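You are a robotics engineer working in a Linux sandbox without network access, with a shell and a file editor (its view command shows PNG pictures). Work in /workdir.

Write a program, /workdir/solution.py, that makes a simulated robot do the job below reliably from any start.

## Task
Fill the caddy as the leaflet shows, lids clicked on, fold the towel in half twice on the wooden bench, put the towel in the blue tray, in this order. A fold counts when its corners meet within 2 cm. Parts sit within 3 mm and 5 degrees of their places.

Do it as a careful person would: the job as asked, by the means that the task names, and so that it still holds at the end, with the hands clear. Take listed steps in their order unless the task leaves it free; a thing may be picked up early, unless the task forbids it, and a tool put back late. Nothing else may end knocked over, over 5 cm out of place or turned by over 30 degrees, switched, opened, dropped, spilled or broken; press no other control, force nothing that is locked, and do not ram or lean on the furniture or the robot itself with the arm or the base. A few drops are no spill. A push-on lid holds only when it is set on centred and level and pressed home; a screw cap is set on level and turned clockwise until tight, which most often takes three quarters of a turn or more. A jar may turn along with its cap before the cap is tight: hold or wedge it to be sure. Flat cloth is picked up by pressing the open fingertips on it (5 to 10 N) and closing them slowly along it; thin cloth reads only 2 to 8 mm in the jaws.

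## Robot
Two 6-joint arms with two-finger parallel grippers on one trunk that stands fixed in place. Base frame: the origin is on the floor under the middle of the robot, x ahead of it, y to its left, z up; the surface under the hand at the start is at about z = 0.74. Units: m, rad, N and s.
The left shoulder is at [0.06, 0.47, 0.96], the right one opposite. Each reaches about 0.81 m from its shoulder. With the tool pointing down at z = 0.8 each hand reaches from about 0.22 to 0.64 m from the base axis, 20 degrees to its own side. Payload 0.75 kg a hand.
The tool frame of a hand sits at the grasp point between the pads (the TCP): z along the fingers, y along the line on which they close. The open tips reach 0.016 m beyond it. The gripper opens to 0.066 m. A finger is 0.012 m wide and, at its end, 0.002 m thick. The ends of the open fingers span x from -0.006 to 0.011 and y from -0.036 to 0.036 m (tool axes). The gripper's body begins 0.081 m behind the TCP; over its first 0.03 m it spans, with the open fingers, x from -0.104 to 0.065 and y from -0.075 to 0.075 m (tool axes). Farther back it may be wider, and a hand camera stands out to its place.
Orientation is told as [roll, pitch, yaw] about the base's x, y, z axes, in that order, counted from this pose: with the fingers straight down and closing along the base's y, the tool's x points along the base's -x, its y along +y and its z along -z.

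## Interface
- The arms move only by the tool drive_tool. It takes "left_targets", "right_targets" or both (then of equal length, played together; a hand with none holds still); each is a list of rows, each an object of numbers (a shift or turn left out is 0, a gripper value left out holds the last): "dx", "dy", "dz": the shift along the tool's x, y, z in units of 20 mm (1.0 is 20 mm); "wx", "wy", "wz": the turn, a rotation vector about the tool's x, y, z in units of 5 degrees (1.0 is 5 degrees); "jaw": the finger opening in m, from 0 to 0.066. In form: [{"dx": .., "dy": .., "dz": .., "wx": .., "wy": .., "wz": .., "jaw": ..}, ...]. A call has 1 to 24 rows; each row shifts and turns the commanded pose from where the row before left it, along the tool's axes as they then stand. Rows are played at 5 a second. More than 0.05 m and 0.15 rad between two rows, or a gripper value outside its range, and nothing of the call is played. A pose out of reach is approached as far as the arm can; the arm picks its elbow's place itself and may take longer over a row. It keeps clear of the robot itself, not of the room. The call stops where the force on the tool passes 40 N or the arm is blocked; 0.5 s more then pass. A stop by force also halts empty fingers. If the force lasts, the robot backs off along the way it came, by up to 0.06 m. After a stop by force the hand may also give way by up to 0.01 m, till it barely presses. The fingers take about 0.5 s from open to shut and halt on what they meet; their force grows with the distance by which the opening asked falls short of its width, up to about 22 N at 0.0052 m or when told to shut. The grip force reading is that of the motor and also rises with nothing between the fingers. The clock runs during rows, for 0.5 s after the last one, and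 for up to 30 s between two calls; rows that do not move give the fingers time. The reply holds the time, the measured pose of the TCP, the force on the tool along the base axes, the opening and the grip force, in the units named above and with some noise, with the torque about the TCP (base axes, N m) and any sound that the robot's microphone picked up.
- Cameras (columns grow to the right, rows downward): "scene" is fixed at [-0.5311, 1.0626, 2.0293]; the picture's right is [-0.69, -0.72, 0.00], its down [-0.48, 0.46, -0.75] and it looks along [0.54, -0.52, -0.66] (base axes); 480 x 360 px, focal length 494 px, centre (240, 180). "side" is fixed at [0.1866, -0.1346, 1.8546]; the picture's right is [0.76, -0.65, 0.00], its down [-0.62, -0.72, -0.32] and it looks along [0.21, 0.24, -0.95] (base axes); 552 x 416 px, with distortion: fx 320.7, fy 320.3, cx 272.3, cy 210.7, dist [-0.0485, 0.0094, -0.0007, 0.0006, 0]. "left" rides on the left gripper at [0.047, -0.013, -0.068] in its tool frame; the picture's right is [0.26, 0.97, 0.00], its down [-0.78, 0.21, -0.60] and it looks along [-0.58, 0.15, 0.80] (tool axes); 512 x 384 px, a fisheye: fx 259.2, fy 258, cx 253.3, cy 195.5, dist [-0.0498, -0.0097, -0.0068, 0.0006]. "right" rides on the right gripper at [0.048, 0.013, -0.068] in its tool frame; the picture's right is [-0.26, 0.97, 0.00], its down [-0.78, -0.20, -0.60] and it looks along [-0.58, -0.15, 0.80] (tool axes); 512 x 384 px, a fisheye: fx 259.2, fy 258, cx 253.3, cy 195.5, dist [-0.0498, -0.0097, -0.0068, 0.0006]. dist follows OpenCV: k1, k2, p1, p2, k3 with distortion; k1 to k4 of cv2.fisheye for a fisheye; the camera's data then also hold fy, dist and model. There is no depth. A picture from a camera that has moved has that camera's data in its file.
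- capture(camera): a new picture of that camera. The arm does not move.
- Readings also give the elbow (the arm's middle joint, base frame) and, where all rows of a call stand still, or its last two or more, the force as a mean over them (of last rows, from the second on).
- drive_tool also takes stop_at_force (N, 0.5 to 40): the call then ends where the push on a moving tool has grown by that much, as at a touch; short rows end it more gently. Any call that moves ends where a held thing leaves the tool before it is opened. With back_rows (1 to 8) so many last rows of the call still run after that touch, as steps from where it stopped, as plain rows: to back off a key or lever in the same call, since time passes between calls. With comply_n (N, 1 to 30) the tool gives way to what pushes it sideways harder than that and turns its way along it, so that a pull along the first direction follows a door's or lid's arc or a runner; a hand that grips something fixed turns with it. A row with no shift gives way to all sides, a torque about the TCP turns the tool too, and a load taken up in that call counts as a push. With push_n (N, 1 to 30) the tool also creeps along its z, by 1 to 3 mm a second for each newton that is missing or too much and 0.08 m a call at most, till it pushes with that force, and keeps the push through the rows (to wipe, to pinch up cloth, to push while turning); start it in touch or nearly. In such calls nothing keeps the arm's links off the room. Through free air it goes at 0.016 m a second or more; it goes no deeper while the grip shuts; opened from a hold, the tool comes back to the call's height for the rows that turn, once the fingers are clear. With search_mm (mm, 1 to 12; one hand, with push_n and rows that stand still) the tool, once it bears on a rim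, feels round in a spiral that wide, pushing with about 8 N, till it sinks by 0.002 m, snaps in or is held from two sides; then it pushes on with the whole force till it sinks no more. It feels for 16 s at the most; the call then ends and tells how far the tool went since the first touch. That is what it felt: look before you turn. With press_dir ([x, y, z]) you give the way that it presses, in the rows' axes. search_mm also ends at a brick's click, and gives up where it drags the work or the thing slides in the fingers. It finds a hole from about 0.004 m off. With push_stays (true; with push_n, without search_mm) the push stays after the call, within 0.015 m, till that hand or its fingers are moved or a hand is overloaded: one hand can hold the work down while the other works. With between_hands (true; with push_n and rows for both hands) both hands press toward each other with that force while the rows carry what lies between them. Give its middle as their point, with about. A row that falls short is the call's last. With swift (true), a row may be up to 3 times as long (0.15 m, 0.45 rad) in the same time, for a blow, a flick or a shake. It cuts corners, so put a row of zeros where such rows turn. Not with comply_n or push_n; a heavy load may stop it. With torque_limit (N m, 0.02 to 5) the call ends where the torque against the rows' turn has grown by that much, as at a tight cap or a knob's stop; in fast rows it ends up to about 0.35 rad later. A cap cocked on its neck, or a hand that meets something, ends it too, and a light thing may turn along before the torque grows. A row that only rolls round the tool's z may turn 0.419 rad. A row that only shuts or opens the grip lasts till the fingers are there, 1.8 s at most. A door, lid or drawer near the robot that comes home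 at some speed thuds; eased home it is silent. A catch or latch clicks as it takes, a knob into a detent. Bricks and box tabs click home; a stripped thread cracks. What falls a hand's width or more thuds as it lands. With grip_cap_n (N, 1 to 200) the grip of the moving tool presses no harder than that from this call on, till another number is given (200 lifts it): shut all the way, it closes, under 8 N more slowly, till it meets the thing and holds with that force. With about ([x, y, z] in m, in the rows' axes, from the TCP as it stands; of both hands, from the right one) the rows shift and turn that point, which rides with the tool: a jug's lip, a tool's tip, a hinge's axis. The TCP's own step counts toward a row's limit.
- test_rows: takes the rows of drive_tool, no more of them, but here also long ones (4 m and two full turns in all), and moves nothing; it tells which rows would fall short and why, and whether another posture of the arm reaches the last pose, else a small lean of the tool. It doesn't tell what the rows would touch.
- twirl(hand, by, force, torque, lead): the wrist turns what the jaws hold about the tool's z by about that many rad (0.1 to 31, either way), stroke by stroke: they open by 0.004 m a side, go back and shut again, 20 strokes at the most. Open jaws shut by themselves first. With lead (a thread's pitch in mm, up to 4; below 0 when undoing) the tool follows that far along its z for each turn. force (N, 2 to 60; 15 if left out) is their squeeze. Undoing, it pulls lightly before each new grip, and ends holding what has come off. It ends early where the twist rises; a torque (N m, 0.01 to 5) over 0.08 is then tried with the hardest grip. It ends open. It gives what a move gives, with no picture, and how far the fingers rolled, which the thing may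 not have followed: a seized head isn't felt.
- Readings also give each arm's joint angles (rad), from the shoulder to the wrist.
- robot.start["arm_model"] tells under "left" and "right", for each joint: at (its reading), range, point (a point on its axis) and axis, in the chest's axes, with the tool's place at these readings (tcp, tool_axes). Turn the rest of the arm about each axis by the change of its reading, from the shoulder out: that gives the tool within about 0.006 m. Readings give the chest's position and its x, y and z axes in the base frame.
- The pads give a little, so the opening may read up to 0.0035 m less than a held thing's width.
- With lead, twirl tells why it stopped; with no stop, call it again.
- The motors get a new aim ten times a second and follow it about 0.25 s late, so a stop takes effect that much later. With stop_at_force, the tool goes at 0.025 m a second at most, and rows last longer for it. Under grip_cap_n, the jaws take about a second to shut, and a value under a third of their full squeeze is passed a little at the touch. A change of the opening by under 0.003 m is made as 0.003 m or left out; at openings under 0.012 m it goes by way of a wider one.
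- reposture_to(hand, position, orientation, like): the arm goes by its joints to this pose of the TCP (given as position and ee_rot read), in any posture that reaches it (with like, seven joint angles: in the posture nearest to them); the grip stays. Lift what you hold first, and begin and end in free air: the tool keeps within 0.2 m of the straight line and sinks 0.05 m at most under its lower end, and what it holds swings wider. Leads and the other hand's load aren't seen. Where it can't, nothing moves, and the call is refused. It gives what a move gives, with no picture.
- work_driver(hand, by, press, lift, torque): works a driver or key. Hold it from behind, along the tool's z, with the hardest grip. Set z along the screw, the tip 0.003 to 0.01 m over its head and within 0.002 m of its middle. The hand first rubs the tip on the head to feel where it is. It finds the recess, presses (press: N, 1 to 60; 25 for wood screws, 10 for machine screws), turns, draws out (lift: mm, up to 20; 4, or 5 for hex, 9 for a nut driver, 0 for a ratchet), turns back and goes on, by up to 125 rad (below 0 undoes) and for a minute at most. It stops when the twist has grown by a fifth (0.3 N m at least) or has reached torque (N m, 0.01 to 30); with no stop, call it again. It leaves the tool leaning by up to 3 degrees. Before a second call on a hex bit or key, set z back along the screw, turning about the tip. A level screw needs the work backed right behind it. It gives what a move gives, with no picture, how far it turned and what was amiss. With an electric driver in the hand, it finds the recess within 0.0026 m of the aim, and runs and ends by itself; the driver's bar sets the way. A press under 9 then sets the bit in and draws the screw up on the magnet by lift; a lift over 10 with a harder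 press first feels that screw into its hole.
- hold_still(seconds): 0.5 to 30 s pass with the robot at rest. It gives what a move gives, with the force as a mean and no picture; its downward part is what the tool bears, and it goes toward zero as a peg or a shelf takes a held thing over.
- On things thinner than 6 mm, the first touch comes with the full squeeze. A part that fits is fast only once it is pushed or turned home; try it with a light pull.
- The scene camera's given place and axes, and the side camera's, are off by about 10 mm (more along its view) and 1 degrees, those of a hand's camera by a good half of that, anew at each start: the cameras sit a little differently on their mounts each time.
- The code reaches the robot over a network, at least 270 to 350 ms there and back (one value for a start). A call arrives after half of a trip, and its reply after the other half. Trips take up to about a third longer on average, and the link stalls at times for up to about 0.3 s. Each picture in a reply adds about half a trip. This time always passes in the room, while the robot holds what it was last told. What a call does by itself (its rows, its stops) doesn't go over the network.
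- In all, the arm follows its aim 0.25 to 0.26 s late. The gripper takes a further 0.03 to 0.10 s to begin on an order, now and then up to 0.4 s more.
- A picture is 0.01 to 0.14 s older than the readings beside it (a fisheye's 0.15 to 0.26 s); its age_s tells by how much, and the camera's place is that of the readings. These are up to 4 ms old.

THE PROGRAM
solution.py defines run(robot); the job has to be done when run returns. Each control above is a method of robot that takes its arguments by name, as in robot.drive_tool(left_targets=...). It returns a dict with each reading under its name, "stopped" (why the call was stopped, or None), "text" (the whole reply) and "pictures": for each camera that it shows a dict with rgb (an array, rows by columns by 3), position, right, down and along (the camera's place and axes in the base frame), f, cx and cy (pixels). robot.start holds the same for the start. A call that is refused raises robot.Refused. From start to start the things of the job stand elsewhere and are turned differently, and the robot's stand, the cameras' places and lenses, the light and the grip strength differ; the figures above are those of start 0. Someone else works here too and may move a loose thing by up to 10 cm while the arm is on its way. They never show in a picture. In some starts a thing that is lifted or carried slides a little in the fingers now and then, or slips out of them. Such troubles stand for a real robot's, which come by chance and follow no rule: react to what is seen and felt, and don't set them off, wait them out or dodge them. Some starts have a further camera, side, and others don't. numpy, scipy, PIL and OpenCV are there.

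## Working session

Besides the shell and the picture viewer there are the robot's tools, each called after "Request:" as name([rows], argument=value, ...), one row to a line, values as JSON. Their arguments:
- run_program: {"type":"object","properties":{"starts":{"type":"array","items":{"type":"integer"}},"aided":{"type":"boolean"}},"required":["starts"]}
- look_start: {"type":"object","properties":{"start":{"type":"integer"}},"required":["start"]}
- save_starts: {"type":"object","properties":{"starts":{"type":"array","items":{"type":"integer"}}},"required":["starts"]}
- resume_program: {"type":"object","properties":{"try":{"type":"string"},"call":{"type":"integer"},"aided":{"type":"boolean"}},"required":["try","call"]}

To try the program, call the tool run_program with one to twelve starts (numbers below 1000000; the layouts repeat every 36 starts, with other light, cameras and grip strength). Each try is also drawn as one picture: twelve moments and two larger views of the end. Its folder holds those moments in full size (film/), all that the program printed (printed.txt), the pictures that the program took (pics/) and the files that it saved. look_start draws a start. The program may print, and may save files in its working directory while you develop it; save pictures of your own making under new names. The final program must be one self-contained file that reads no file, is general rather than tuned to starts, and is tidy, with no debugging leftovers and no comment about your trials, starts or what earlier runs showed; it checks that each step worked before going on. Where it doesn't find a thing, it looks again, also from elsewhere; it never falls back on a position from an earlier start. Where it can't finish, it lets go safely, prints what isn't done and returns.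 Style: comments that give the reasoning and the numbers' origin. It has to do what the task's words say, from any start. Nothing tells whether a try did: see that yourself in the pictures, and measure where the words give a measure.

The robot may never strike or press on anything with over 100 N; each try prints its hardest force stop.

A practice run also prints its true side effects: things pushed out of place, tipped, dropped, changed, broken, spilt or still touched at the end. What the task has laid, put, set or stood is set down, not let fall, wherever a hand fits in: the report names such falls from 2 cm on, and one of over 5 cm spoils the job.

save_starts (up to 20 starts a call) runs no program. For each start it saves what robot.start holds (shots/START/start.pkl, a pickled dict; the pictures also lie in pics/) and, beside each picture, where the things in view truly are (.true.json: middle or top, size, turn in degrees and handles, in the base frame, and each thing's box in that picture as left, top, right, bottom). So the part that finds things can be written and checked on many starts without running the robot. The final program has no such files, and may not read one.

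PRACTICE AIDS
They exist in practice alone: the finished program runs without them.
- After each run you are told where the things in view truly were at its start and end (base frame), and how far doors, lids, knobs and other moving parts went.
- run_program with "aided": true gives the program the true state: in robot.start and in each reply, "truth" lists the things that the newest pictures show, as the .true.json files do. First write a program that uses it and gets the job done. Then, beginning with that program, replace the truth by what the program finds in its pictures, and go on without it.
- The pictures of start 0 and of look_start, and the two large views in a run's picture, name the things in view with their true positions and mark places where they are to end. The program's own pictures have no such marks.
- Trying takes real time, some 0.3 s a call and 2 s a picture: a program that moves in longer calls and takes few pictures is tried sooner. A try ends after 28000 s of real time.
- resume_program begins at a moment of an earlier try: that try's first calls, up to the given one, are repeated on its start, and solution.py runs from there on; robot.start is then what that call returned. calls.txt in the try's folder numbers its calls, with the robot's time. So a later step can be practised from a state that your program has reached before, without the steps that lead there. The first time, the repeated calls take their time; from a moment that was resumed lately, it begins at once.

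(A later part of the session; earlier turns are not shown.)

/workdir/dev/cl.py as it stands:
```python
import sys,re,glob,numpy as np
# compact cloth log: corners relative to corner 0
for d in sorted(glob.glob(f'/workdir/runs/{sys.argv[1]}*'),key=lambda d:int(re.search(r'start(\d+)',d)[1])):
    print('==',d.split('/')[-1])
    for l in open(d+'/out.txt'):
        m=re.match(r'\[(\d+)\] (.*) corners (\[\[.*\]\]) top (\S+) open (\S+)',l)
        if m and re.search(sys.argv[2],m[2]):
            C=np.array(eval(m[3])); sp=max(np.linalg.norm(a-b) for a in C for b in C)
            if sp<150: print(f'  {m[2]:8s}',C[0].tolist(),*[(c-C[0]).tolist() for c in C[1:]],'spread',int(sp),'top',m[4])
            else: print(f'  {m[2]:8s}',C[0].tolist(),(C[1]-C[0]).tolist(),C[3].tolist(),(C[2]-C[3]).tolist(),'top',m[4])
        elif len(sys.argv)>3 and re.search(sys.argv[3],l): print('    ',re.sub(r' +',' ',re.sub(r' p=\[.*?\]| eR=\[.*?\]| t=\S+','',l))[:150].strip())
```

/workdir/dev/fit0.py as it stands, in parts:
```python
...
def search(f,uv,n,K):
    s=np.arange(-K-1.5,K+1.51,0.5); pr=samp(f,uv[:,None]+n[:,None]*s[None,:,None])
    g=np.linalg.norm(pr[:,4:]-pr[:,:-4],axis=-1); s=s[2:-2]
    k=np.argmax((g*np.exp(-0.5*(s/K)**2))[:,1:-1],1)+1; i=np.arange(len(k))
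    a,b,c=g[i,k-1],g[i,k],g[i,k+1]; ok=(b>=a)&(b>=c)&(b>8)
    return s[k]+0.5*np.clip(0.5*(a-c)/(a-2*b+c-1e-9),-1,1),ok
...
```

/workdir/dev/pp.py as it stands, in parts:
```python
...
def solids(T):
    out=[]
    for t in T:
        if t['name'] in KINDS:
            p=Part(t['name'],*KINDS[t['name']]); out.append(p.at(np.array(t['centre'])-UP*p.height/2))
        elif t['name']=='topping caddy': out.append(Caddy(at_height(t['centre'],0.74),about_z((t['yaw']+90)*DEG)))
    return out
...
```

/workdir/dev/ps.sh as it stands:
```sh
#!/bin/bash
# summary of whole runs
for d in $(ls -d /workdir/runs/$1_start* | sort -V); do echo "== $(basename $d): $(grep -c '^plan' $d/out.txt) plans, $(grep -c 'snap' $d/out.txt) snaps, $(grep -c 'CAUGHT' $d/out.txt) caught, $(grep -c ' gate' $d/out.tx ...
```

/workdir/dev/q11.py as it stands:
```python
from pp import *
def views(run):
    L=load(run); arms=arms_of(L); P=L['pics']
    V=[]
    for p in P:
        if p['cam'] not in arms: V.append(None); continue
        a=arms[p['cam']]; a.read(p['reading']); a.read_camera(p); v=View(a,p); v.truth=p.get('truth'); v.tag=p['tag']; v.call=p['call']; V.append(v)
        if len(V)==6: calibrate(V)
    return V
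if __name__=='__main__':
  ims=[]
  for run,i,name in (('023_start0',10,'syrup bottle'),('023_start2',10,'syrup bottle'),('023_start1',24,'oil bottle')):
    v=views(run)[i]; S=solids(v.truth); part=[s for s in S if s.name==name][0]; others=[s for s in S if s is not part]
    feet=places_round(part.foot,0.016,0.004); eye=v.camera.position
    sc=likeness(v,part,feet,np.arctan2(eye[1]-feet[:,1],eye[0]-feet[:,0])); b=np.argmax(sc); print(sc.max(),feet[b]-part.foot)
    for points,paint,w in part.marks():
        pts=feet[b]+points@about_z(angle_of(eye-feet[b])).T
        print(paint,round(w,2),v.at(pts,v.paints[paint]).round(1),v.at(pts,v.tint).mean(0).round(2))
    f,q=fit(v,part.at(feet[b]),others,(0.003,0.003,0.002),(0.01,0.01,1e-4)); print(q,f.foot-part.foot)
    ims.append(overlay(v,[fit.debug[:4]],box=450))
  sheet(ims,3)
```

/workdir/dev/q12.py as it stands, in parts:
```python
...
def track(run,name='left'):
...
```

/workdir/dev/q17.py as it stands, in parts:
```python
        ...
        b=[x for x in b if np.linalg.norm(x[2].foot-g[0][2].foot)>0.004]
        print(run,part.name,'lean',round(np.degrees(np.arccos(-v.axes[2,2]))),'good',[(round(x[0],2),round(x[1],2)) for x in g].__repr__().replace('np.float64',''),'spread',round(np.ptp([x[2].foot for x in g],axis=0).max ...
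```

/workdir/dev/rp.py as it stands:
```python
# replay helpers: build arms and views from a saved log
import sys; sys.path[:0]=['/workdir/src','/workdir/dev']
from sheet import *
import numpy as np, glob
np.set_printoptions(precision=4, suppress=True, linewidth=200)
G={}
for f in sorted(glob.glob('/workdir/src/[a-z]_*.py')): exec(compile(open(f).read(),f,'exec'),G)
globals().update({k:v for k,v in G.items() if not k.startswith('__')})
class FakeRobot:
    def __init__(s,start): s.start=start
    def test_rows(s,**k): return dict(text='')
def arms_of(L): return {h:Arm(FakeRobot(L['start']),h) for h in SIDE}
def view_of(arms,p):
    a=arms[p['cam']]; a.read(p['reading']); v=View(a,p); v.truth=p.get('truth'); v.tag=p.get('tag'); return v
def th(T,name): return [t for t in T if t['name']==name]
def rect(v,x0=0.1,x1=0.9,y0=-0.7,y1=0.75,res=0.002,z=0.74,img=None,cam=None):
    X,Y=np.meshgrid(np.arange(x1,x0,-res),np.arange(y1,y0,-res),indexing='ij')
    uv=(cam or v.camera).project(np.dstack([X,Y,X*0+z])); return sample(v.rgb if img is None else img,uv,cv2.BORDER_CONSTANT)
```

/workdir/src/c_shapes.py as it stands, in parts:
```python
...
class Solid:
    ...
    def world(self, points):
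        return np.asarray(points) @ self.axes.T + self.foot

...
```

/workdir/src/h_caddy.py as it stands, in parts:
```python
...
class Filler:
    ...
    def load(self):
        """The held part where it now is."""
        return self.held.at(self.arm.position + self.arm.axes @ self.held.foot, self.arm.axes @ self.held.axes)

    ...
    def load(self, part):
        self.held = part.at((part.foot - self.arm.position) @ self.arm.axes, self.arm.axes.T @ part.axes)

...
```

Request:
run_program(starts=[27,34,25], aided=true)

```text
start 27: the program ran to its end; ended at 665 s after 451 calls; force stops 0; side effects: none; picture: runs/034_start27/film.png
truly, at the start (base frame, m): topping caddy middle [0.274, 0.355, 0.755], turned -92.0 degrees; syrup bottle middle [0.676, 0.338, 0.799], turned -69.0 degrees; oil bottle middle [0.294, 0.467, 0.799], turned -145.0 degrees; sugar shaker middle [0.663, 0.256, 0.772], turned -96.0 degrees; cocoa shaker middle [0.612, 0.525, 0.772], turned 117.0 degrees; bottle lid middle [0.546, 0.45, 0.757], turned 2.0 degrees; bottle lid middle [0.733, 0.297, 0.757], turned -2.0 degrees; shaker lid middle [0.398, 0.367, 0.747], turned -124.0 degrees; shaker lid middle [0.56, 0.326, 0.747], turned -148.0 degrees; towel middle [0.455, 0.017, 0.741], its own corners [[0.285, -0.212, 0.741], [0.601, -0.223, 0.741], [0.617, 0.237, 0.747], [0.302, 0.248, 0.743]], 100% lying open; wooden bench top [0.51, 0.0, 0.74], turned -90.0 degrees; blue tray top [0.365, -0.365, 0.745], turned -90.0 degrees; topping set leaflet middle [0.709, -0.003, 0.873], turned -90.0 degrees; blue tray middle [0.365, -0.365, 0.755], turned -90.0 degrees
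truly, at the end (base frame, m): topping caddy middle [0.273, 0.355, 0.755], turned -92.0 degrees; syrup bottle middle [0.305, 0.386, 0.807], turned -59.0 degrees; oil bottle middle [0.303, 0.324, 0.807], turned -116.0 degrees; sugar shaker middle [0.313, 0.472, 0.772], turned -114.0 degrees; cocoa shaker middle [0.612, 0.525, 0.772], turned 117.0 degrees; bottle lid middle [0.546, 0.45, 0.757], turned 2.0 degrees; bottle lid middle [0.733, 0.297, 0.757], turned -2.0 degrees; shaker lid middle [0.398, 0.367, 0.747], turned -124.0 degrees; shaker lid middle [0.56, 0.326, 0.747], turned -148.0 degrees; towel middle [0.455, 0.017, 0.741], its own corners [[0.285, -0.212, 0.741], [0.601, -0.223, 0.741], [0.618, 0.237, 0.746], [0.303, 0.248, 0.743]], 100% lying open; wooden bench top [0.51, 0.0, 0.74], turned -90.0 degrees; blue tray top [0.365, -0.365, 0.745], turned -90.0 degrees; blue tray middle [0.365, -0.365, 0.755], turned -90.0 degrees; topping set leaflet middle [0.71, -0.005, 0.873], turned -90.0 degrees

start 34: the program ran to its end; ended at 620 s after 339 calls; force stops 0; side effects: none; picture: runs/034_start34/film.png
truly, at the start (base frame, m): topping caddy middle [0.395, 0.346, 0.755], turned 76.0 degrees; syrup bottle middle [0.476, 0.505, 0.799], turned -70.0 degrees; oil bottle middle [0.538, 0.354, 0.799], turned -31.0 degrees; sugar shaker middle [0.375, 0.506, 0.772], turned -129.0 degrees; cocoa shaker middle [0.64, 0.266, 0.772], turned -133.0 degrees; bottle lid middle [0.552, 0.496, 0.757], turned -105.0 degrees; bottle lid middle [0.656, 0.453, 0.757], turned 50.0 degrees; shaker lid middle [0.558, 0.268, 0.747], turned -76.0 degrees; shaker lid middle [0.731, 0.332, 0.747], turned -95.0 degrees; towel middle [0.502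, 0.004, 0.741], its own corners [[0.336, -0.229, 0.741], [0.654, -0.233, 0.741], [0.661, 0.229, 0.741], [0.344, 0.232, 0.743]], 100% lying open; wooden bench top [0.61, 0.0, 0.74], turned -90.0 degrees; blue tray top [0.465, -0.365, 0.745], turned -90.0 degrees; blue tray middle [0.465, -0.365, 0.755], turned -90.0 degrees
truly, at the end (base frame, m): topping caddy middle [0.395, 0.346, 0.755], turned 76.0 degrees; syrup bottle middle [0.356, 0.323, 0.807], turned 102.0 degrees; oil bottle middle [0.371, 0.383, 0.807], turned 180.0 degrees; sugar shaker middle [0.417, 0.308, 0.78], turned 62.0 degrees; cocoa shaker middle [0.431, 0.368, 0.78], turned 84.0 degrees; bottle lid middle [0.356, 0.323, 0.854], turned 71.0 degrees; bottle lid middle [0.371, 0.383, 0.854], turned -161.0 degrees; shaker lid middle [0.417, 0.308, 0.811], turned 124.0 degrees; shaker lid middle [0.431, 0.368, 0.811], turned 115.0 degrees; towel middle [0.434, -0.375, 0.752], its own corners [[0.515, -0.282, 0.751], [0.517, -0.269, 0.751], [0.516, -0.272, 0.748], [0.513, -0.275, 0.746]], 24% lying open; wooden bench top [0.61, 0.0, 0.74], turned -90.0 degrees; blue tray top [0.465, -0.365, 0.745], turned -90.0 degrees; blue tray middle [0.465, -0.365, 0.755], turned -90.0 degrees

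start 25: the program ran to its end; ended at 526 s after 301 calls; force stops 0; side effects: none; picture: runs/034_start25/film.png
truly, at the start (base frame, m): topping caddy middle [0.358, 0.368, 0.755], turned -86.0 degrees; syrup bottle middle [0.743, 0.449, 0.799], turned -123.0 degrees; oil bottle middle [0.589, 0.397, 0.799], turned -176.0 degrees; sugar shaker middle [0.635, 0.474, 0.772], turned 48.0 degrees; cocoa shaker middle [0.34, 0.549, 0.772], turned 158.0 degrees; bottle lid middle [0.564, 0.576, 0.757], turned -1.0 degrees; bottle lid middle [0.473, 0.363, 0.757], turned -87.0 degrees; shaker lid middle [0.493, 0.545, 0.747], turned -47.0 degrees; shaker lid middle [0.667, 0.552, 0.747], turned 90.0 degrees; towel middle [0.474, 0.071, 0.741], its own corners [[0.303, -0.157, 0.741], [0.619, -0.17, 0.741], [0.64, 0.291, 0.741], [0.325, 0.298, 0.754]], 100% lying open; wooden bench top [0.56, 0.05, 0.74], turned -90.0 degrees; blue tray top [0.415, -0.315, 0.745], turned -90.0 degrees; blue tray middle [0.415, -0.315, 0.755], turned -90.0 degrees
truly, at the end (base frame, m): topping caddy middle [0.356, 0.367, 0.755], turned -85.0 degrees; syrup bottle middle [0.384, 0.4, 0.807], turned -87.0 degrees; oil bottle middle [0.389, 0.338, 0.807], turned -134.0 degrees; sugar shaker middle [0.323, 0.395, 0.78], turned 52.0 degrees; cocoa shaker middle [0.327, 0.333, 0.78], turned 178.0 degrees; bottle lid middle [0.384, 0.4, 0.854], turned -9.0 degrees; bottle lid middle [0.389, 0.338, 0.854], turned -47.0 degrees; shaker lid middle [0.323, 0.395, 0.811], turned -52.0 degrees; shaker lid middle [0.327, 0.333, 0.811], turned 86.0 degrees; towel middle [0.377, -0.327, 0.753], its own corners [[0.44, -0.227, 0.759], [0.446, -0.225, 0.751], [0.447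, -0.212, 0.748], [0.445, -0.213, 0.746]], 25% lying open; wooden bench top [0.56, 0.05, 0.74], turned -90.0 degrees; blue tray top [0.415, -0.315, 0.745], turned -90.0 degrees; blue tray middle [0.415, -0.315, 0.755], turned -90.0 degrees
```

```bash
cd /workdir; bash dev/ps.sh 034; python dev/cl.py 034 "fold|tray|start" "towel shift|jaw"; grep -E "^plan|^set" runs/034_start27/out.txt | head -20
```

```text
== 034_start25: 8 plans, 4 snaps, 0 caught, 9 gates | Done: the caddy is filled and the folded towel lies in the tray.
== 034_start27: 10 plans, 0 snaps, 6 caught, 17 gates | Stopped, as the fingers do not get round the sugar shaker. Not done: filling the caddy, th
ASTRAY the fingers do not get round the sugar shaker
ASTRAY the fingers do not get round the sugar shaker
ASTRAY the fingers do not get round the sugar shaker
ASTRAY the fingers do not get round the sugar shaker
ASTRAY the fingers do not get round the sugar shaker
ASTRAY the fingers do not get round the sugar shaker
ASTRAY the fingers do not get round the sugar shaker
== 034_start34: 8 plans, 4 snaps, 0 caught, 11 gates | Done: the caddy is filled and the folded towel lies in the tray.
== 034_start25
  start    [303, -157, 741] [316, -13, 0] [325, 298, 754] [315, -7, -13] top 0.754
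     towel shift [-0.003 0.0002 0. ] 0.0
     [237] touch l e=[-0.6 0.3 1.3] F=[-6.9 5.5 9. ] jaw=0.0398
     [237] touch r e=[1.4 1.2 1.8] F=[-2.1 -1.7 7. ] jaw=0.0398
     [239] shut l e=[-1.1 -0.7 0. ] F=[0.4 1.4 2.7] jaw=0.0024
     [239] shut r e=[-2.3 0.6 -0.2] F=[1.7 2.4 2.8] jaw=0.0024
  fold 1   [412, -189, 741] [42, 2, 0] [459, 263, 741] [3, 6, 1] top 0.76
     [258] touch r e=[0.7 1. 1.3] F=[ 0. -0.8 8.5] jaw=0.0547
     [260] shut r e=[ 3. -4.9 0.3] F=[-5. -9. 14.8] jaw=0.0071
     two jaw 0.0044
  fold 2   [442, 57, 755] [11, 2, -9] [11, 4, -13] [8, -2, -14] spread 17 top 0.767
     [286] touch r e=[1. 1. 2.] F=[-1.5 0.4 7.9] jaw=0.0547
     [288] shut r e=[ 5.5 -5.9 0.9] F=[-3. -7.5 13.5] jaw=0.0037
     four jaw 0.0031 trail 0.18000000000000005
  in tray  [440, -227, 759] [6, 2, -8] [7, 15, -11] [5, 14, -13] spread 19 top 0.796
== 034_start27
== 034_start34
  start    [336, -229, 741] [318, -4, 0] [344, 232, 743] [317, -3, -2] top 0.743
     towel shift [ 0.003 -0.0001 0. ] 0.0
     [275] touch l e=[ 0.3 -0.4 2.5] F=[-6.8 4.1 9.5] jaw=0.0402
     [275] touch r e=[0.6 0.6 1.9] F=[1.3 0.3 8.5] jaw=0.04
     [277] shut l e=[-2.8 -1.3 -0.1] F=[-0.8 0.4 5.1] jaw=0.002
     [277] shut r e=[-2. -0.7 0. ] F=[4.6 3.4 4.7] jaw=0.002
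  fold 1   [490, -240, 742] [10, 6, -1] [502, 221, 741] [1, 6, 1] top 0.756
     [296] touch r e=[ 0.1 -0.1 1.5] F=[-0.9 -0.2 9.6] jaw=0.0552
     [298] shut r e=[ 3.5 -7.4 0.6] F=[-4.5 -7.7 14.1] jaw=0.0078
     two jaw 0.0069
  fold 2   [493, -3, 746] [6, 11, 0] [7, 8, -4] [6, 2, -5] spread 12 top 0.78
     [324] touch r e=[1.1 1. 2. ] F=[-6.2 -5.3 10.8] jaw=0.0547
     [326] shut r e=[ 4. -6. 1.1] F=[-5.8 -7.6 14.9] jaw=0.0084
     four jaw 0.0066 trail 0.18400000000000005
  in tray  [515, -282, 751] [2, 13, 0] [1, 10, -3] [-2, 7, -5] spread 13 top 0.793
plan syrup bottle [0.6758 0.3428 0.74  ] -12 15 True 67.1
set 0.01 -1.8333307501375293
plan oil bottle [0.293  0.4664 0.74  ] -1 15 True 112.3
set 0.0094 28.489553991962577
plan sugar shaker [0.6637 0.2551 0.74  ] -10 20 True 153.4
set 0.008746025577528198 38.65597063319777
plan sugar shaker [0.3145 0.4738 0.74  ] -29 15 True 325.6
plan sugar shaker [0.3129 0.4739 0.74  ] -29 15 True 375.0
plan sugar shaker [0.3132 0.4736 0.74  ] -29 15 True 429.1
plan sugar shaker [0.3134 0.4737 0.74  ] -29 15 True 479.8
plan sugar shaker [0.3137 0.4741 0.74  ] -29 15 True 528.2
plan sugar shaker [0.3133 0.4737 0.74  ] -29 15 True 580.0
plan sugar shaker [0.3134 0.4738 0.74  ] -29 15 True 626.8
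```

View /workdir/runs/034_start25/film.png

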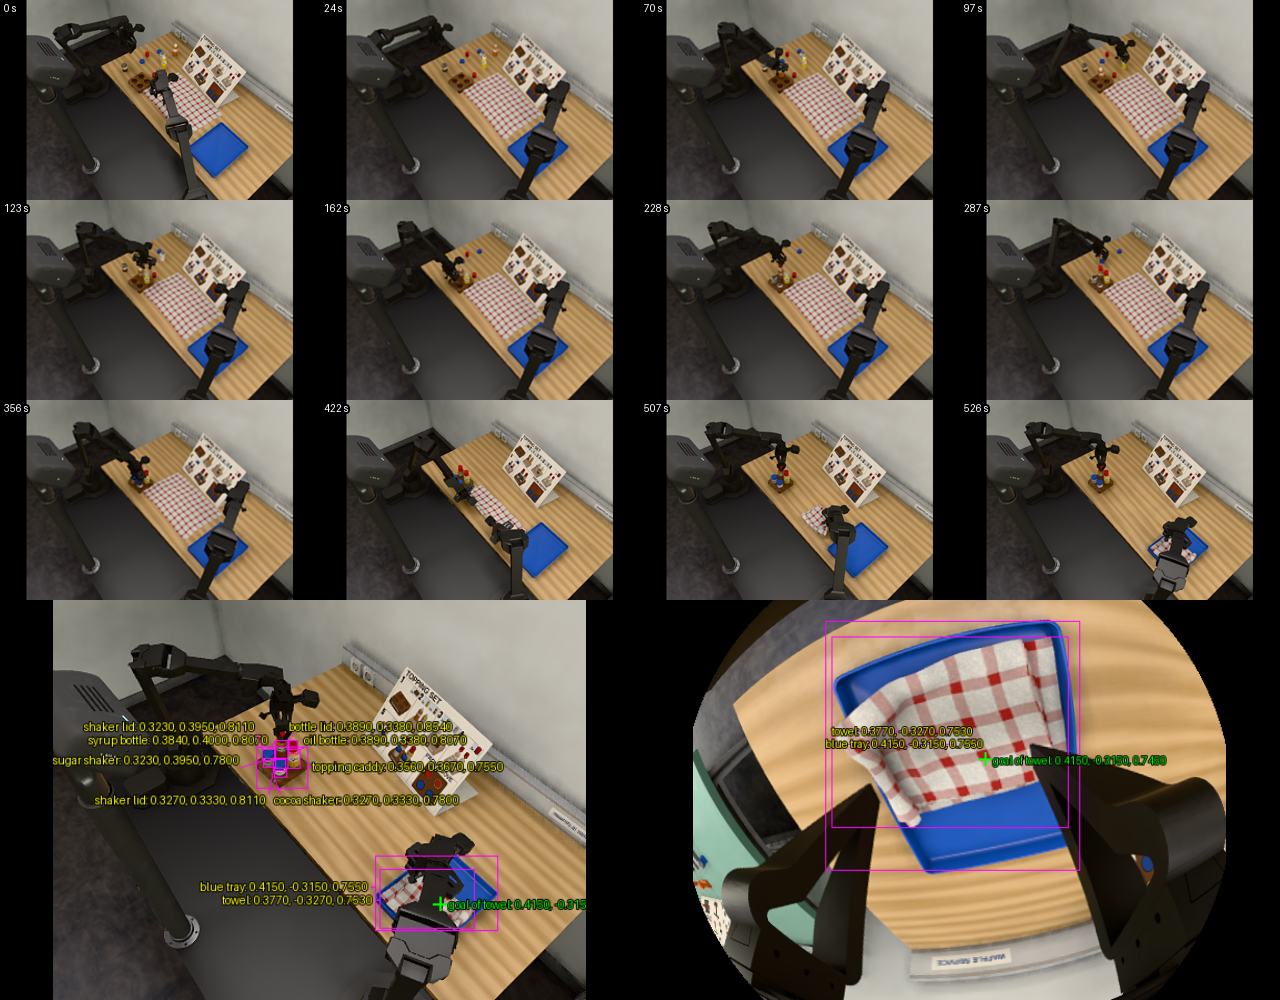

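```bash
cd /workdir; awk '/^plan sugar/{c++} c==1' runs/034_start27/out.txt | grep -vE "slid|off " | head -24 | cut -c1-150; echo ...; awk '/^plan sugar/{c++} c==2' runs/034_start27/out.txt | head -9 | cut -c1-170; python - <<'EOF'
import pickle,re
L=pickle.load(open('/workdir/runs/034_start27/log.pkl','rb'))
print(sum(c['name']=='test_rows' for c in L['log']))
for i,c in enumerate(L['log'][:130]):
    if c['name']=='test_rows' and i>75: print(i,c['reply']['text'][:130])
EOF
```

```text
plan sugar shaker [0.6637 0.2551 0.74  ] -10 20 True 153.4
[90] above sugar shaker q=0.92 tilt=[-0.2  0. ] err [-0.7 -2.3  2.7] true [0.663, 0.256, 0.772] tilt 0
[94] at sugar shaker q=0.85 tilt=[0.1 0.1] err [-0.8 -2.2  2.3] true [0.663, 0.256, 0.772] tilt 0
   grip miss [-0.8 -0.4  0.5]
set 0.008746025577528198 38.65597063319777
[108] held sugar shaker q=0.95 tilt=[-1.6  1.6] err [-0.6 -4.   1.6] true [0.244, 0.386, 0.919] tilt 2
[108] caddy caddy q=0.77 tilt=[-0.1  0.6] err [-0.4 -4.   0.9] true [0.274, 0.355, 0.755] tilt 0
[108] vessel caddy q=0.95 tilt=[-0.1  0.2] err [-0.6 -4.6  1.2] true [0.274, 0.355, 0.755] tilt 0
[111] held sugar shaker q=0.97 tilt=[0.6 0.2] err [-1.8 -6.   0.9] true [0.245, 0.388, 0.815] tilt 1
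[111] caddy caddy q=0.69 tilt=[-0.4  0.5] err [-1.7 -4.8  0.1] true [0.274, 0.355, 0.755] tilt 0
[111] vessel caddy q=0.81 tilt=[-0.2  0.3] err [-1.6 -5.  -0. ] true [0.274, 0.355, 0.755] tilt 0
   gate [0.1 0.1 3.9]
   press 0.021 0.0 [-0.  -0.4 20.7] [2.8 0.5 3.8] 0.0386
   press 0.017 0.0 [-0.8 -0.4 16.7] [-0.2 -1.8  3.6] 0.0386
   press 0.005 0.0 [-0.4 -0.6  6.5] [ 1.5 -1.7  2.3] 0.0386
   press 0.0 2 [-0.6 -0.5  6.3] [ 0.6 -0.1  2.5] 0.0386
   press 0.0 6 [-0.8 -0.5  6.2] [ 1.  -1.   2.7] 0.0386
CAUGHT
[124] held sugar shaker q=0.96 tilt=[ 0.2 -0.5] err [-2.  -5.8  0.9] true [0.243, 0.389, 0.814] tilt 1
[124] caddy caddy q=0.71 tilt=[-0.4  0.7] err [-1.8 -5.1 -0.2] true [0.274, 0.355, 0.755] tilt 0
[124] vessel caddy q=0.84 tilt=[-0.3  0.4] err [-1.7 -5.3 -0.2] true [0.274, 0.355, 0.755] tilt 0
   gate [-1.8  0.3  2.7]
   gate [ 0.1 -0.7  3.5]
   press 0.021 0.0 [-0.6  0.3 21.8] [ 0.  -2.6  3.6] 0.0386
...
plan sugar shaker [0.3145 0.4738 0.74  ] -29 15 True 325.6
[212] above sugar shaker q=0.88 tilt=[-0.2  0. ] err [-0.3  1.8  1.5] true [0.313, 0.472, 0.772] tilt 0
[219] at sugar shaker q=0.86 tilt=[ 0.2 -0. ] err [-0.6  1.9  1.2] true [0.313, 0.472, 0.772] tilt 0
   grip miss [-5.   1.6  3.6]
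[228] at sugar shaker q=0.93 tilt=[ 0. -0.] err [-0.5  2.1  1.3] true [0.313, 0.472, 0.772] tilt 0
   grip miss [-3.1 -0.4  4.7]
[237] at sugar shaker q=0.90 tilt=[-0.1  0.1] err [-0.6  2.1  1.2] true [0.313, 0.472, 0.772] tilt 0
   grip miss [-3.6 -0.   4.4]
ASTRAY the fingers do not get round the sugar shaker
73
78 every row is in reach
79 every row is in reach
80 every row is in reach
81 every row is in reach
82 every row is in reach
83 every row is in reach
84 every row is in reach
85 every row is in reach
86 every row is in reach
87 every row is in reach
96 every row is in reach
97 every row is in reach
98 every row is in reach
99 every row is in reach
100 every row is in reach
101 every row is in reach
102 every row is in reach
103 every row is in reach
104 every row is in reach
105 every row is in reach
```

```bash
cd /workdir/dev; cat q12.py | head -30; python - <<'EOF'
from q12 import *
L=load('034_start27'); O=track('034_start27'); a=arms_of(L)['left']; print(np.degrees(a.limits).round(1).T)
for o in O:
    if 113<=o['n']<=120 or 213<=o['n']<=218: r=L['log'][o['n']-1]['reply']; print(o['n'],np.degrees(o['m']).round(1),np.degrees(o['cmd']-o['m']).round(2),r['left_position'],r['left_contact_force'],r['left_elbow'],[l for l in r['text'].split('\n') if not l.startswith(('left_','right_','chest','t:','left joints','right joints'))])
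EOF
```

```text
from rp import *
def track(run,name='left'):
    L=load(run); a=Arm(FakeRobot(L['start']),name); p,R=a.command; q=a.joints; out=[]
    for n,c in enumerate(L['log']):
        if c['name']=='capture':
            pic=[x for x in L['pics'] if x['call']==n+1][0]
            if pic['cam']==name and out:
                a.read_camera(pic); out[-1]['late']=a.inverse(*a.reading,a.joints)[0]
            continue
        rows=c['kw'].get(name+'_targets',[]); cmds=[]
        for r in rows:
            p=p+R@np.array([r.get(k,0) for k in('dx','dy','dz')])*0.02; R=R@turn(np.array([r.get(k,0) for k in('wx','wy','wz')])*5*DEG)
            q,_=a.inverse(p,R,q); cmds.append(q)
        a.read(c['reply']); m,_=a.inverse(*a.reading,a.joints)
        if c['reply'].get('stopped') or 'out of reach' in c['reply']['text']: p,R=a.reading
        if rows: out.append(dict(n=n+1,cmd=q,cmds=cmds,m=m,rows=len(rows),t=c['reply']['t'],F=a.force,raw=a.joints))
    return out
if __name__=='__main__':
    O=track(sys.argv[1]); lo,hi=int(sys.argv[2]),int(sys.argv[3])
    for a,b in zip(O,O[1:]):
        if lo<=b['n']<=hi: print(b['n'],b['rows'],'dcmd',np.degrees(b['cmd']-a['cmd']).round(2),'dm',np.degrees(b['m']-a['m']).round(2),'lag',np.degrees(b['cmd']-b['m']).round(2),('late '+str(np.degrees(b['late']-b['m']).round(2))) if 'late' in b else '')Traceback (most recent call last):
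  File "<stdin>", line 2, in <module>
  File "/workdir/dev/q12.py", line 14, in track
    a.read(c['reply']); m,_=a.inverse(*a.reading,a.joints)
    ~~~~~~^^^^^^^^^^^^
  File "/workdir/src/a_base.py", line 250, in read
    self.reading = value('position'), Rotation.from_euler('xyz', value('ee_rot')).as_matrix() @ TOOL_DOWN
                   ~~~~~^^^^^^^^^^^^
  File "/workdir/src/a_base.py", line 249, in value
    return np.array(reply[f'{self.name}_{key}'], float)
                    ~~~~~^^^^^^^^^^^^^^^^^^^^^^
KeyError: 'left_position'
```

```bash
cd /workdir/dev; sed -i "s/^        if c\['name'\]=='capture':/        if c['name']=='test_rows': continue\n        if c['name']=='capture':/" q12.py; python - <<'EOF'
from q12 import *
L=load('034_start27'); O=track('034_start27'); a=arms_of(L)['left']; print(np.degrees(a.limits).round(1).T)
for o in O:
    if 113<=o['n']<=120 or 213<=o['n']<=218: r=L['log'][o['n']-1]['reply']; print(o['n'],np.degrees(o['m']).round(1),np.degrees(o['cmd']-o['m']).round(2),r['left_position'],r['left_contact_force'],r['left_elbow'],[l for l in r['text'].split('\n') if not l.startswith(('left_','right_','chest','t:','left joints','right joints'))])
EOF
```

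```text
[[-175. -104.    2. -175. -105. -175.]
 [ 175.   70.  178.  175.  126.  175.]]
113 [ 44.6  -8.5 155.8 -35.5  33.8 109.7] [ 0.46  1.16  0.52 -1.78 -1.1   2.79] [0.2406, 0.3827, 0.8246] [-0.6, -2.1, 2.0] [0.0699, 0.4599, 1.2658] []
114 [ 44.6  -7.9 155.8 -36.   33.3 110.2] [ 1.04  1.43  0.24 -1.98 -1.23  3.33] [0.2411, 0.382, 0.8227] [0.7, 0.9, 2.5] [0.0731, 0.458, 1.265] []
115 [ 44.7  -6.3 155.9 -37.3  32.1 112. ] [ 1.05  1.25  0.64 -2.15 -1.25  3.5 ] [0.2411, 0.3815, 0.8175] [2.8, 0.5, 3.8] [0.078, 0.4521, 1.2649] []
116 [ 44.6  -5.2 156.  -38.1  31.2 113.2] [ 0.51  1.28  0.68 -2.58 -1.38  3.75] [0.2405, 0.3815, 0.8135] [-0.2, -1.8, 3.6] [0.083, 0.448, 1.264] []
117 [ 44.7  -2.3 156.5 -42.   28.6 118.2] [ 0.34  1.81  0.68 -2.95 -1.8   3.6 ] [0.2406, 0.3814, 0.8033] [1.5, -1.7, 2.3] [0.0941, 0.437, 1.262] []
118 [ 44.6  -2.3 156.6 -42.1  28.4 118.1] [ 0.33  3.43  0.8  -4.98 -2.91  6.08] [0.2404, 0.3815, 0.8031] [0.6, -0.1, 2.5] [0.0941, 0.437, 1.262] []
119 [ 44.7  -2.3 156.6 -42.1  28.4 118.2] [ 0.28  3.6   0.9  -4.9  -3.01  6.01] [0.2402, 0.3815, 0.803] [1.0, -1.0, 2.7] [0.0941, 0.437, 1.262] []
120 [ 45.1  -9.4 155.3 -35.1  35.3 109.5] [ 0.6   2.25  0.42 -2.79 -3.02  3.86] [0.2421, 0.3813, 0.8295] [-0.5, -0.3, -4.9] [0.0669, 0.4629, 1.2661] []
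213 [ -7.2  -0.2 150.9  24.9  19.  -62.2] [-0.52  4.94  1.33  7.25 -5.01 -8.07] [0.3083, 0.4736, 0.8054] [2.1, 0.0, 3.9] [0.118, 0.477, 1.2601] []
214 [ -7.2   1.7 151.1  26.5  16.9 -63.3] [ -0.67   4.82   1.22   9.67  -4.64 -10.64] [0.3085, 0.475, 0.7979] [1.7, 0.6, 3.1] [0.1281, 0.4781, 1.258] []
215 [ -7.2   1.7 151.1  27.6  17.  -65. ] [-0.44  4.68  0.49  8.32 -4.67 -8.67] [0.3083, 0.474, 0.7978] [-4.9, -1.0, 1.3] [0.1281, 0.4781, 1.258] []
216 [ -7.2   3.  151.1  28.6  15.4 -65.6] [ -0.46   4.68   0.49  10.13  -4.27 -10.97] [0.3099, 0.4756, 0.7932] [-4.5, -1.4, 2.8] [0.134, 0.4792, 1.2569] []
217 [ -7.1   3.1 151.   28.4  15.6 -65.6] [ -0.3    4.57   0.57  10.34  -4.43 -10.93] [0.31, 0.4753, 0.793] [-3.0, -0.3, 2.2] [0.1351, 0.479, 1.2559] []
218 [ -7.2   3.1 151.1  28.3  15.8 -65.3] [ -0.25   4.64   1.01  10.73  -4.69 -11.47] [0.3077, 0.475, 0.7922] [-1.2, 1.1, -0.9] [0.1351, 0.479, 1.2559] []
```

```bash
cd /workdir/dev; python - <<'EOF'
import pickle,re,collections
P=pickle.load(open('/workdir/runs/033_start27/probe.pkl','rb'))
print(collections.Counter(re.search(r"short by (\S+) m and (\S+) rad",t).groups() for *_,t in P if 'short by' in t))
from q12 import *
L=load('034_start27')
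for i in (96,97,98,99,100,101,102,103,104,105): print([{k:round(v,2) for k,v in r.items()} for r in L['log'][i]['kw']['left_targets']][1])
for i in range(112,120): print(i+1,[tuple(round(r[k]*20,1) for k in('dx','dy','dz')) for r in L['log'][i]['kw'].get('left_targets',[])])
EOF
```

```text
Counter({('0.011', '0.0'): 13, ('0.009', '0.0'): 9, ('0.005', '0.0'): 9, ('0.01', '0.0'): 8, ('0.007', '0.0'): 6, ('0.004', '0.0'): 6, ('0.012', '0.0'): 6, ('0.008', '0.0'): 6, ('0.006', '0.0'): 4, ('0.003', '0.0'): 2, ('0.022', '0.0'): 1, ('0.023', '0.0'): 1, ('0.013', '0.0'): 1})
{'dx': 7.43, 'dy': -0.53, 'dz': 2.55, 'wx': 0.0, 'wy': 0.0, 'wz': 0.0}
{'dx': 7.27, 'dy': -1.59, 'dz': 2.57, 'wx': 0.0, 'wy': 0.0, 'wz': 0.0}
{'dx': 7.42, 'dy': 0.55, 'dz': 2.59, 'wx': 0.0, 'wy': 0.0, 'wz': 0.0}
{'dx': 8.36, 'dy': 0.54, 'dz': 5.55, 'wx': 0.0, 'wy': 0.0, 'wz': 0.0}
{'dx': 6.94, 'dy': -2.62, 'dz': 2.65, 'wx': 0.0, 'wy': 0.0, 'wz': 0.0}
{'dx': 6.44, 'dy': -3.57, 'dz': 2.8, 'wx': 0.0, 'wy': 0.0, 'wz': 0.0}
{'dx': 6.88, 'dy': 2.6, 'dz': 2.83, 'wx': 0.0, 'wy': 0.0, 'wz': 0.0}
{'dx': 7.83, 'dy': 2.58, 'dz': 5.75, 'wx': 0.0, 'wy': 0.0, 'wz': 0.0}
{'dx': 6.36, 'dy': 3.52, 'dz': 3.03, 'wx': 0.0, 'wy': 0.0, 'wz': 0.0}
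{'dx': 7.32, 'dy': 3.5, 'dz': 5.93, 'wx': 0.0, 'wy': 0.0, 'wz': 0.0}
113 [(-0.1, 2.3, 3.4), (0.0, -0.1, -0.1)]
114 [(2.1, -4.0, 1.3), (0.0, 0.2, 0.0)]
115 [(2.7, 2.4, 5.2), (-0.0, -0.1, -0.1)]
116 [(0.0, 1.2, 4.3), (0.0, -0.1, -0.1)]
117 [(1.5, 0.3, 3.8), (1.6, 0.2, 3.7), (1.6, 0.2, 3.7), (0.0, -0.1, -0.1)]
118 [(0.9, 0.2, 2.4), (1.0, 0.1, 2.3), (0.4, 0.6, 0.3), (0.0, 0.0, 0.0)]
119 [(-0.4, -0.7, -0.4), (1.2, 2.0, 1.1), (0.0, 0.0, 0.0)]
120 [(-4.6, -9.4, -11.2), (-2.5, -0.3, -6.1), (-2.5, -0.3, -6.1), (-2.5, -0.2, -6.1), (-0.0, 0.2, 0.2)]
```

```bash
cd /workdir/dev; python - <<'EOF'
from q12 import *
for run in ('034_start25','034_start34','034_start27','032_start5','032_start18'):
    O=track(run); D=np.degrees([o['cmd']-o['m'] for o in O]); print(run); print(np.percentile(D,[2,50,98],axis=0).round(1))
O=track('034_start27'); L=load('034_start27')
for o in O[::3]:
    if 25<o['n']<135: print(o['n'],np.degrees(o['m']).round(0),np.degrees(o['cmd']-o['m']).round(1))
EOF
```

```text
034_start25
[[-0.5 -2.1 -0.5 -1.6 -1.6 -0.8]
 [ 0.1 -0.1  0.3 -0.1 -0.9  0.2]
 [ 0.7  0.9  1.   0.6 -0.3  2. ]]
034_start34
[[-0.4 -2.2 -0.2 -0.2 -1.9 -0.7]
 [ 0.2 -0.2  0.6  0.3 -1.2  0. ]
 [ 0.5  0.7  1.6  0.7 -0.6  1. ]]
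034_start27
[[ -1.   -1.2   0.   -5.   -5.  -13.2]
 [ -0.1   4.3   1.   -0.1  -4.4  -0.1]
 [  0.9   5.2   3.7  12.2  -0.9   6.6]]
032_start5
[[-0.5 -2.2 -1.  -1.8 -1.5 -1.8]
 [-0.1 -0.1  0.1 -0.3 -0.8  0.3]
 [ 0.6  1.   0.9  1.7 -0.1  2. ]]
032_start18
[[-0.4 -2.  -0.9 -1.4 -1.9 -2.7]
 [ 0.1  0.1  0.1 -0.3 -1.   0.6]
 [ 0.5  1.2  1.1  2.9 -0.1  2.1]]
28 [13. 55. 39. -1. 72. -2.] [-0.3 -2.5  1.9  0.1 -1.5 -0.3]
32 [12. 56. 47. -1. 61. -2.] [-0.2 -0.9  1.2  0.2 -1.4 -0.4]
36 [12. 57. 44. -0. 64. -2.] [-0.3 -3.7  1.9  0.  -2.  -0.2]
40 [ 24. -10. 147. -11.  28.  27.] [ 0.7  0.6  0.4 -1.5 -1.8  1.9]
44 [ 24.  -8. 148. -13.  25.  30.] [ 0.5  0.6  0.4 -1.3 -1.5  1.3]
47 [ 24.  -4. 149. -15.  20.  32.] [-0.1  0.6  0.9 -1.8 -2.1  2. ]
50 [ 23.  -3. 150. -15.  19.  31.] [ 0.2  0.   0.3 -2.5 -1.9  2.7]
57 [  1.  -9. 155.  -0.  17.  -3.] [-0.4  0.6  0.8 -0.2 -1.6 -0.1]
61 [  1.  -5. 156.  -0.  13.  -3.] [ 0.1  0.7  0.5 -0.1 -1.5  0.1]
65 [ 42.  -3. 136. -20.  43.  81.] [ 0.7  0.2  0.9 -1.1 -1.4  1.8]
69 [ 42.   0. 138. -22.  38.  83.] [ 0.8  0.5  0.7 -1.4 -1.2  2.2]
72 [ 42.   2. 139. -23.  36.  85.] [ 0.4  0.4  0.7 -1.8 -1.4  2.5]
75 [ 42.   5. 139. -26.  32.  88.] [ 0.3 -0.2  0.3 -1.3 -1.2  1.7]
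89 [21. 55. 49. -5. 56. 11.] [-0.3 -0.8  0.9 -0.3 -1.   0.2]
93 [21. 57. 51. -5. 51. 11.] [ 0.4 -0.8  0.5 -0.4 -1.5  0.2]
107 [ 45. -31. 145. -22.  61.  90.] [ 1.3 -0.3  1.1 -0.7 -1.   1.9]
112 [ 45.  -9. 155. -35.  35. 109.] [ 0.9  1.   0.7 -1.8 -1.2  2.7]
115 [ 45.  -6. 156. -37.  32. 112.] [ 1.1  1.3  0.6 -2.2 -1.2  3.5]
118 [ 45.  -2. 157. -42.  28. 118.] [ 0.3  3.4  0.8 -5.  -2.9  6.1]
121 [ 45. -14. 154. -31.  40. 104.] [ 0.7  2.5  0.5 -2.6 -3.1  3.9]
125 [ 45.  -9. 155. -35.  35. 108.] [ 0.7  3.4  1.2 -3.1 -3.5  4.6]
128 [ 45.  -9. 156. -35.  35. 108.] [ 0.5  2.5  0.2 -2.8 -2.9  3.8]
131 [ 45.  -7. 156. -37.  32. 110.] [ 0.4  3.7  1.1 -4.1 -3.2  5.8]
134 [ 44.  -2. 157. -42.  28. 115.] [ 0.5  5.1  1.3 -7.1 -4.   9.3]
```

```bash
cd /workdir; sed -n 112,120p runs/034_start27/calls.txt | cut -c1-120; cat > solution.py <<'EOF'
import numpy as np
from scipy.spatial.transform import Rotation
def run(robot):
    s=robot.start; R=Rotation.from_euler('xyz',s['left_ee_rot']).as_matrix()@np.diag([-1.,1,-1]); print(s['left_position'],s['left_joint angles'])
    def row(v): return dict(zip(('dx','dy','dz'),map(float,R.T@np.array(v)/0.02)))
    for d in (0.01,0.015,0.02,0.025,0.03,0.04): print(d,robot.test_rows(left_targets=[row([0,0,-d])])['text'][:150])
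    for k in range(6):
        r=robot.drive_tool(left_targets=[row([0,0,-0.003]),{}]); print(r['left_position'],r['left_contact_force'],r['left_joint angles'],[l for l in r['text'].split('\n') if not l.startswith(('left_','right_','chest','t:','left joints','right joints'))])
EOF
```

```text
112 190.6 s drive_tool
113 191.9 s drive_tool
114 193.2 s drive_tool
115 194.5 s drive_tool
116 195.8 s drive_tool
117 197.5 s drive_tool
118 199.3 s drive_tool
119 200.7 s drive_tool
120 202.7 s drive_tool
```

Request:
resume_program(try="034_start27", call=116)

```text
start 27: the program ran to its end; ended at 206 s after 12 calls; force stops 0; side effects: sugar shaker small is still touched; picture: runs/035_start27/film.png
truly, at the start (base frame, m): topping caddy middle [0.274, 0.355, 0.755], turned -92.0 degrees; syrup bottle middle [0.676, 0.338, 0.799], turned -69.0 degrees; oil bottle middle [0.294, 0.467, 0.799], turned -145.0 degrees; sugar shaker middle [0.663, 0.256, 0.772], turned -96.0 degrees; cocoa shaker middle [0.612, 0.525, 0.772], turned 117.0 degrees; bottle lid middle [0.546, 0.45, 0.757], turned 2.0 degrees; bottle lid middle [0.733, 0.297, 0.757], turned -2.0 degrees; shaker lid middle [0.398, 0.367, 0.747], turned -124.0 degrees; shaker lid middle [0.56, 0.326, 0.747], turned -148.0 degrees; towel middle [0.455, 0.017, 0.741], its own corners [[0.285, -0.212, 0.741], [0.601, -0.223, 0.741], [0.617, 0.237, 0.747], [0.302, 0.248, 0.743]], 100% lying open; wooden bench top [0.51, 0.0, 0.74], turned -90.0 degrees; blue tray top [0.365, -0.365, 0.745], turned -90.0 degrees; topping set leaflet middle [0.709, -0.003, 0.873], turned -90.0 degrees; blue tray middle [0.365, -0.365, 0.755], turned -90.0 degrees
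truly, at the end (base frame, m): topping caddy middle [0.274, 0.355, 0.755], turned -92.0 degrees; syrup bottle middle [0.306, 0.386, 0.807], turned -59.0 degrees; oil bottle middle [0.303, 0.324, 0.807], turned -116.0 degrees; sugar shaker middle [0.244, 0.388, 0.782], turned -47.0 degrees; cocoa shaker middle [0.612, 0.525, 0.772], turned 117.0 degrees; bottle lid middle [0.546, 0.45, 0.757], turned 2.0 degrees; bottle lid middle [0.733, 0.297, 0.757], turned -2.0 degrees; shaker lid middle [0.398, 0.367, 0.747], turned -124.0 degrees; shaker lid middle [0.56, 0.326, 0.747], turned -148.0 degrees; towel middle [0.455, 0.017, 0.741], its own corners [[0.285, -0.212, 0.741], [0.601, -0.223, 0.741], [0.618, 0.237, 0.746], [0.303, 0.248, 0.743]], 100% lying open; wooden bench top [0.51, 0.0, 0.74], turned -90.0 degrees; blue tray top [0.365, -0.365, 0.745], turned -90.0 degrees; blue tray middle [0.365, -0.365, 0.755], turned -90.0 degrees; topping set leaflet middle [0.71, -0.005, 0.873], turned -90.0 degrees
[0.2406, 0.3817, 0.8136] [0.78, -0.091, 0.0, 2.723, -0.665, 0.545, 1.976]
0.01 every row is in reach
0.015 every row is in reach
0.02 left hand would fall short: row 1 (row 1: the arm would meet the robot's body; short by 0.006 m and 0.0 rad; no clear posture reaches the last pose fr
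0.025 left hand would fall short: row 1 (row 1: the arm would meet the robot's body; short by 0.011 m and 0.0 rad; no clear posture reaches the last pose fr
0.03 left hand would fall short: row 1 (row 1: the arm would meet the robot's body; short by 0.016 m and 0.0 rad; no clear posture reaches the last pose fr
0.04 left hand would fall short: row 1 (row 1: the arm would meet the robot's body; short by 0.026 m and 0.0 rad; no clear posture reaches the last pose fr
[0.2406, 0.3816, 0.8108] [0.1, -2.0, 3.4] [0.78, -0.077, 0.0, 2.724, -0.681, 0.534, 1.997] []
[0.2407, 0.3816, 0.8078] [2.1, -1.5, 4.2] [0.78, -0.063, 0.0, 2.726, -0.702, 0.518, 2.023] []
[0.2409, 0.3814, 0.8045] [1.4, -0.8, 3.4] [0.78, -0.044, 0.0, 2.728, -0.723, 0.506, 2.047] []
[0.241, 0.3813, 0.802] [1.4, -0.4, 4.1] [0.78, -0.031, 0.0, 2.728, -0.737, 0.497, 2.065] []
[0.2406, 0.3813, 0.8001] [2.2, -1.2, 4.3] [0.78, -0.023, 0.0, 2.731, -0.754, 0.485, 2.086] []
[0.2405, 0.3813, 0.8] [0.9, -1.2, 2.7] [0.78, -0.023, 0.0, 2.731, -0.756, 0.485, 2.086] ["left hand out of reach, approached as far as the arm can: row 1 (row 1: the arm would meet the robot's body; short by 0.003 m and 0.0 rad)"]
```

```bash
cd /workdir/dev; cat > q23.py <<'EOF'
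from q11 import *
R=[]
for run in sys.argv[1:]:
  for v in views(run):
    if v is None or v.tag!='after': continue
    S=solids(v.truth); P=[s for s in S if s.name!='caddy']
    part=min(P,key=lambda p:np.linalg.norm(p.world(UP*p.height)+UP*0.02-v.reading[0])); others=[s for s in S if s is not part]
    q=fit(v,part,others,(0.004,0.004,0.003),(0.012,0.012,1e-4))[1]; R.append((part.name[:8],round(q,2)))
print(sorted(R,key=lambda r:r[1])[:14],len(R))
EOF
python q23.py 034_start25 034_start34 032_start5 032_start18 032_start11 032_start4 032_start21 032_start30 2>&1 | sed 's/np.float64//g'
```

```text
[('shaker l', (0.65)), ('cocoa sh', (0.66)), ('shaker l', (0.69)), ('oil bott', (0.7)), ('cocoa sh', (0.71)), ('shaker l', (0.72)), ('shaker l', (0.74)), ('cocoa sh', (0.74)), ('shaker l', (0.74)), ('cocoa sh', (0.75)), ('syrup bo', (0.75)), ('sugar sh', (0.75)), ('syrup bo', (0.76)), ('syrup bo', (0.76))] 64
```

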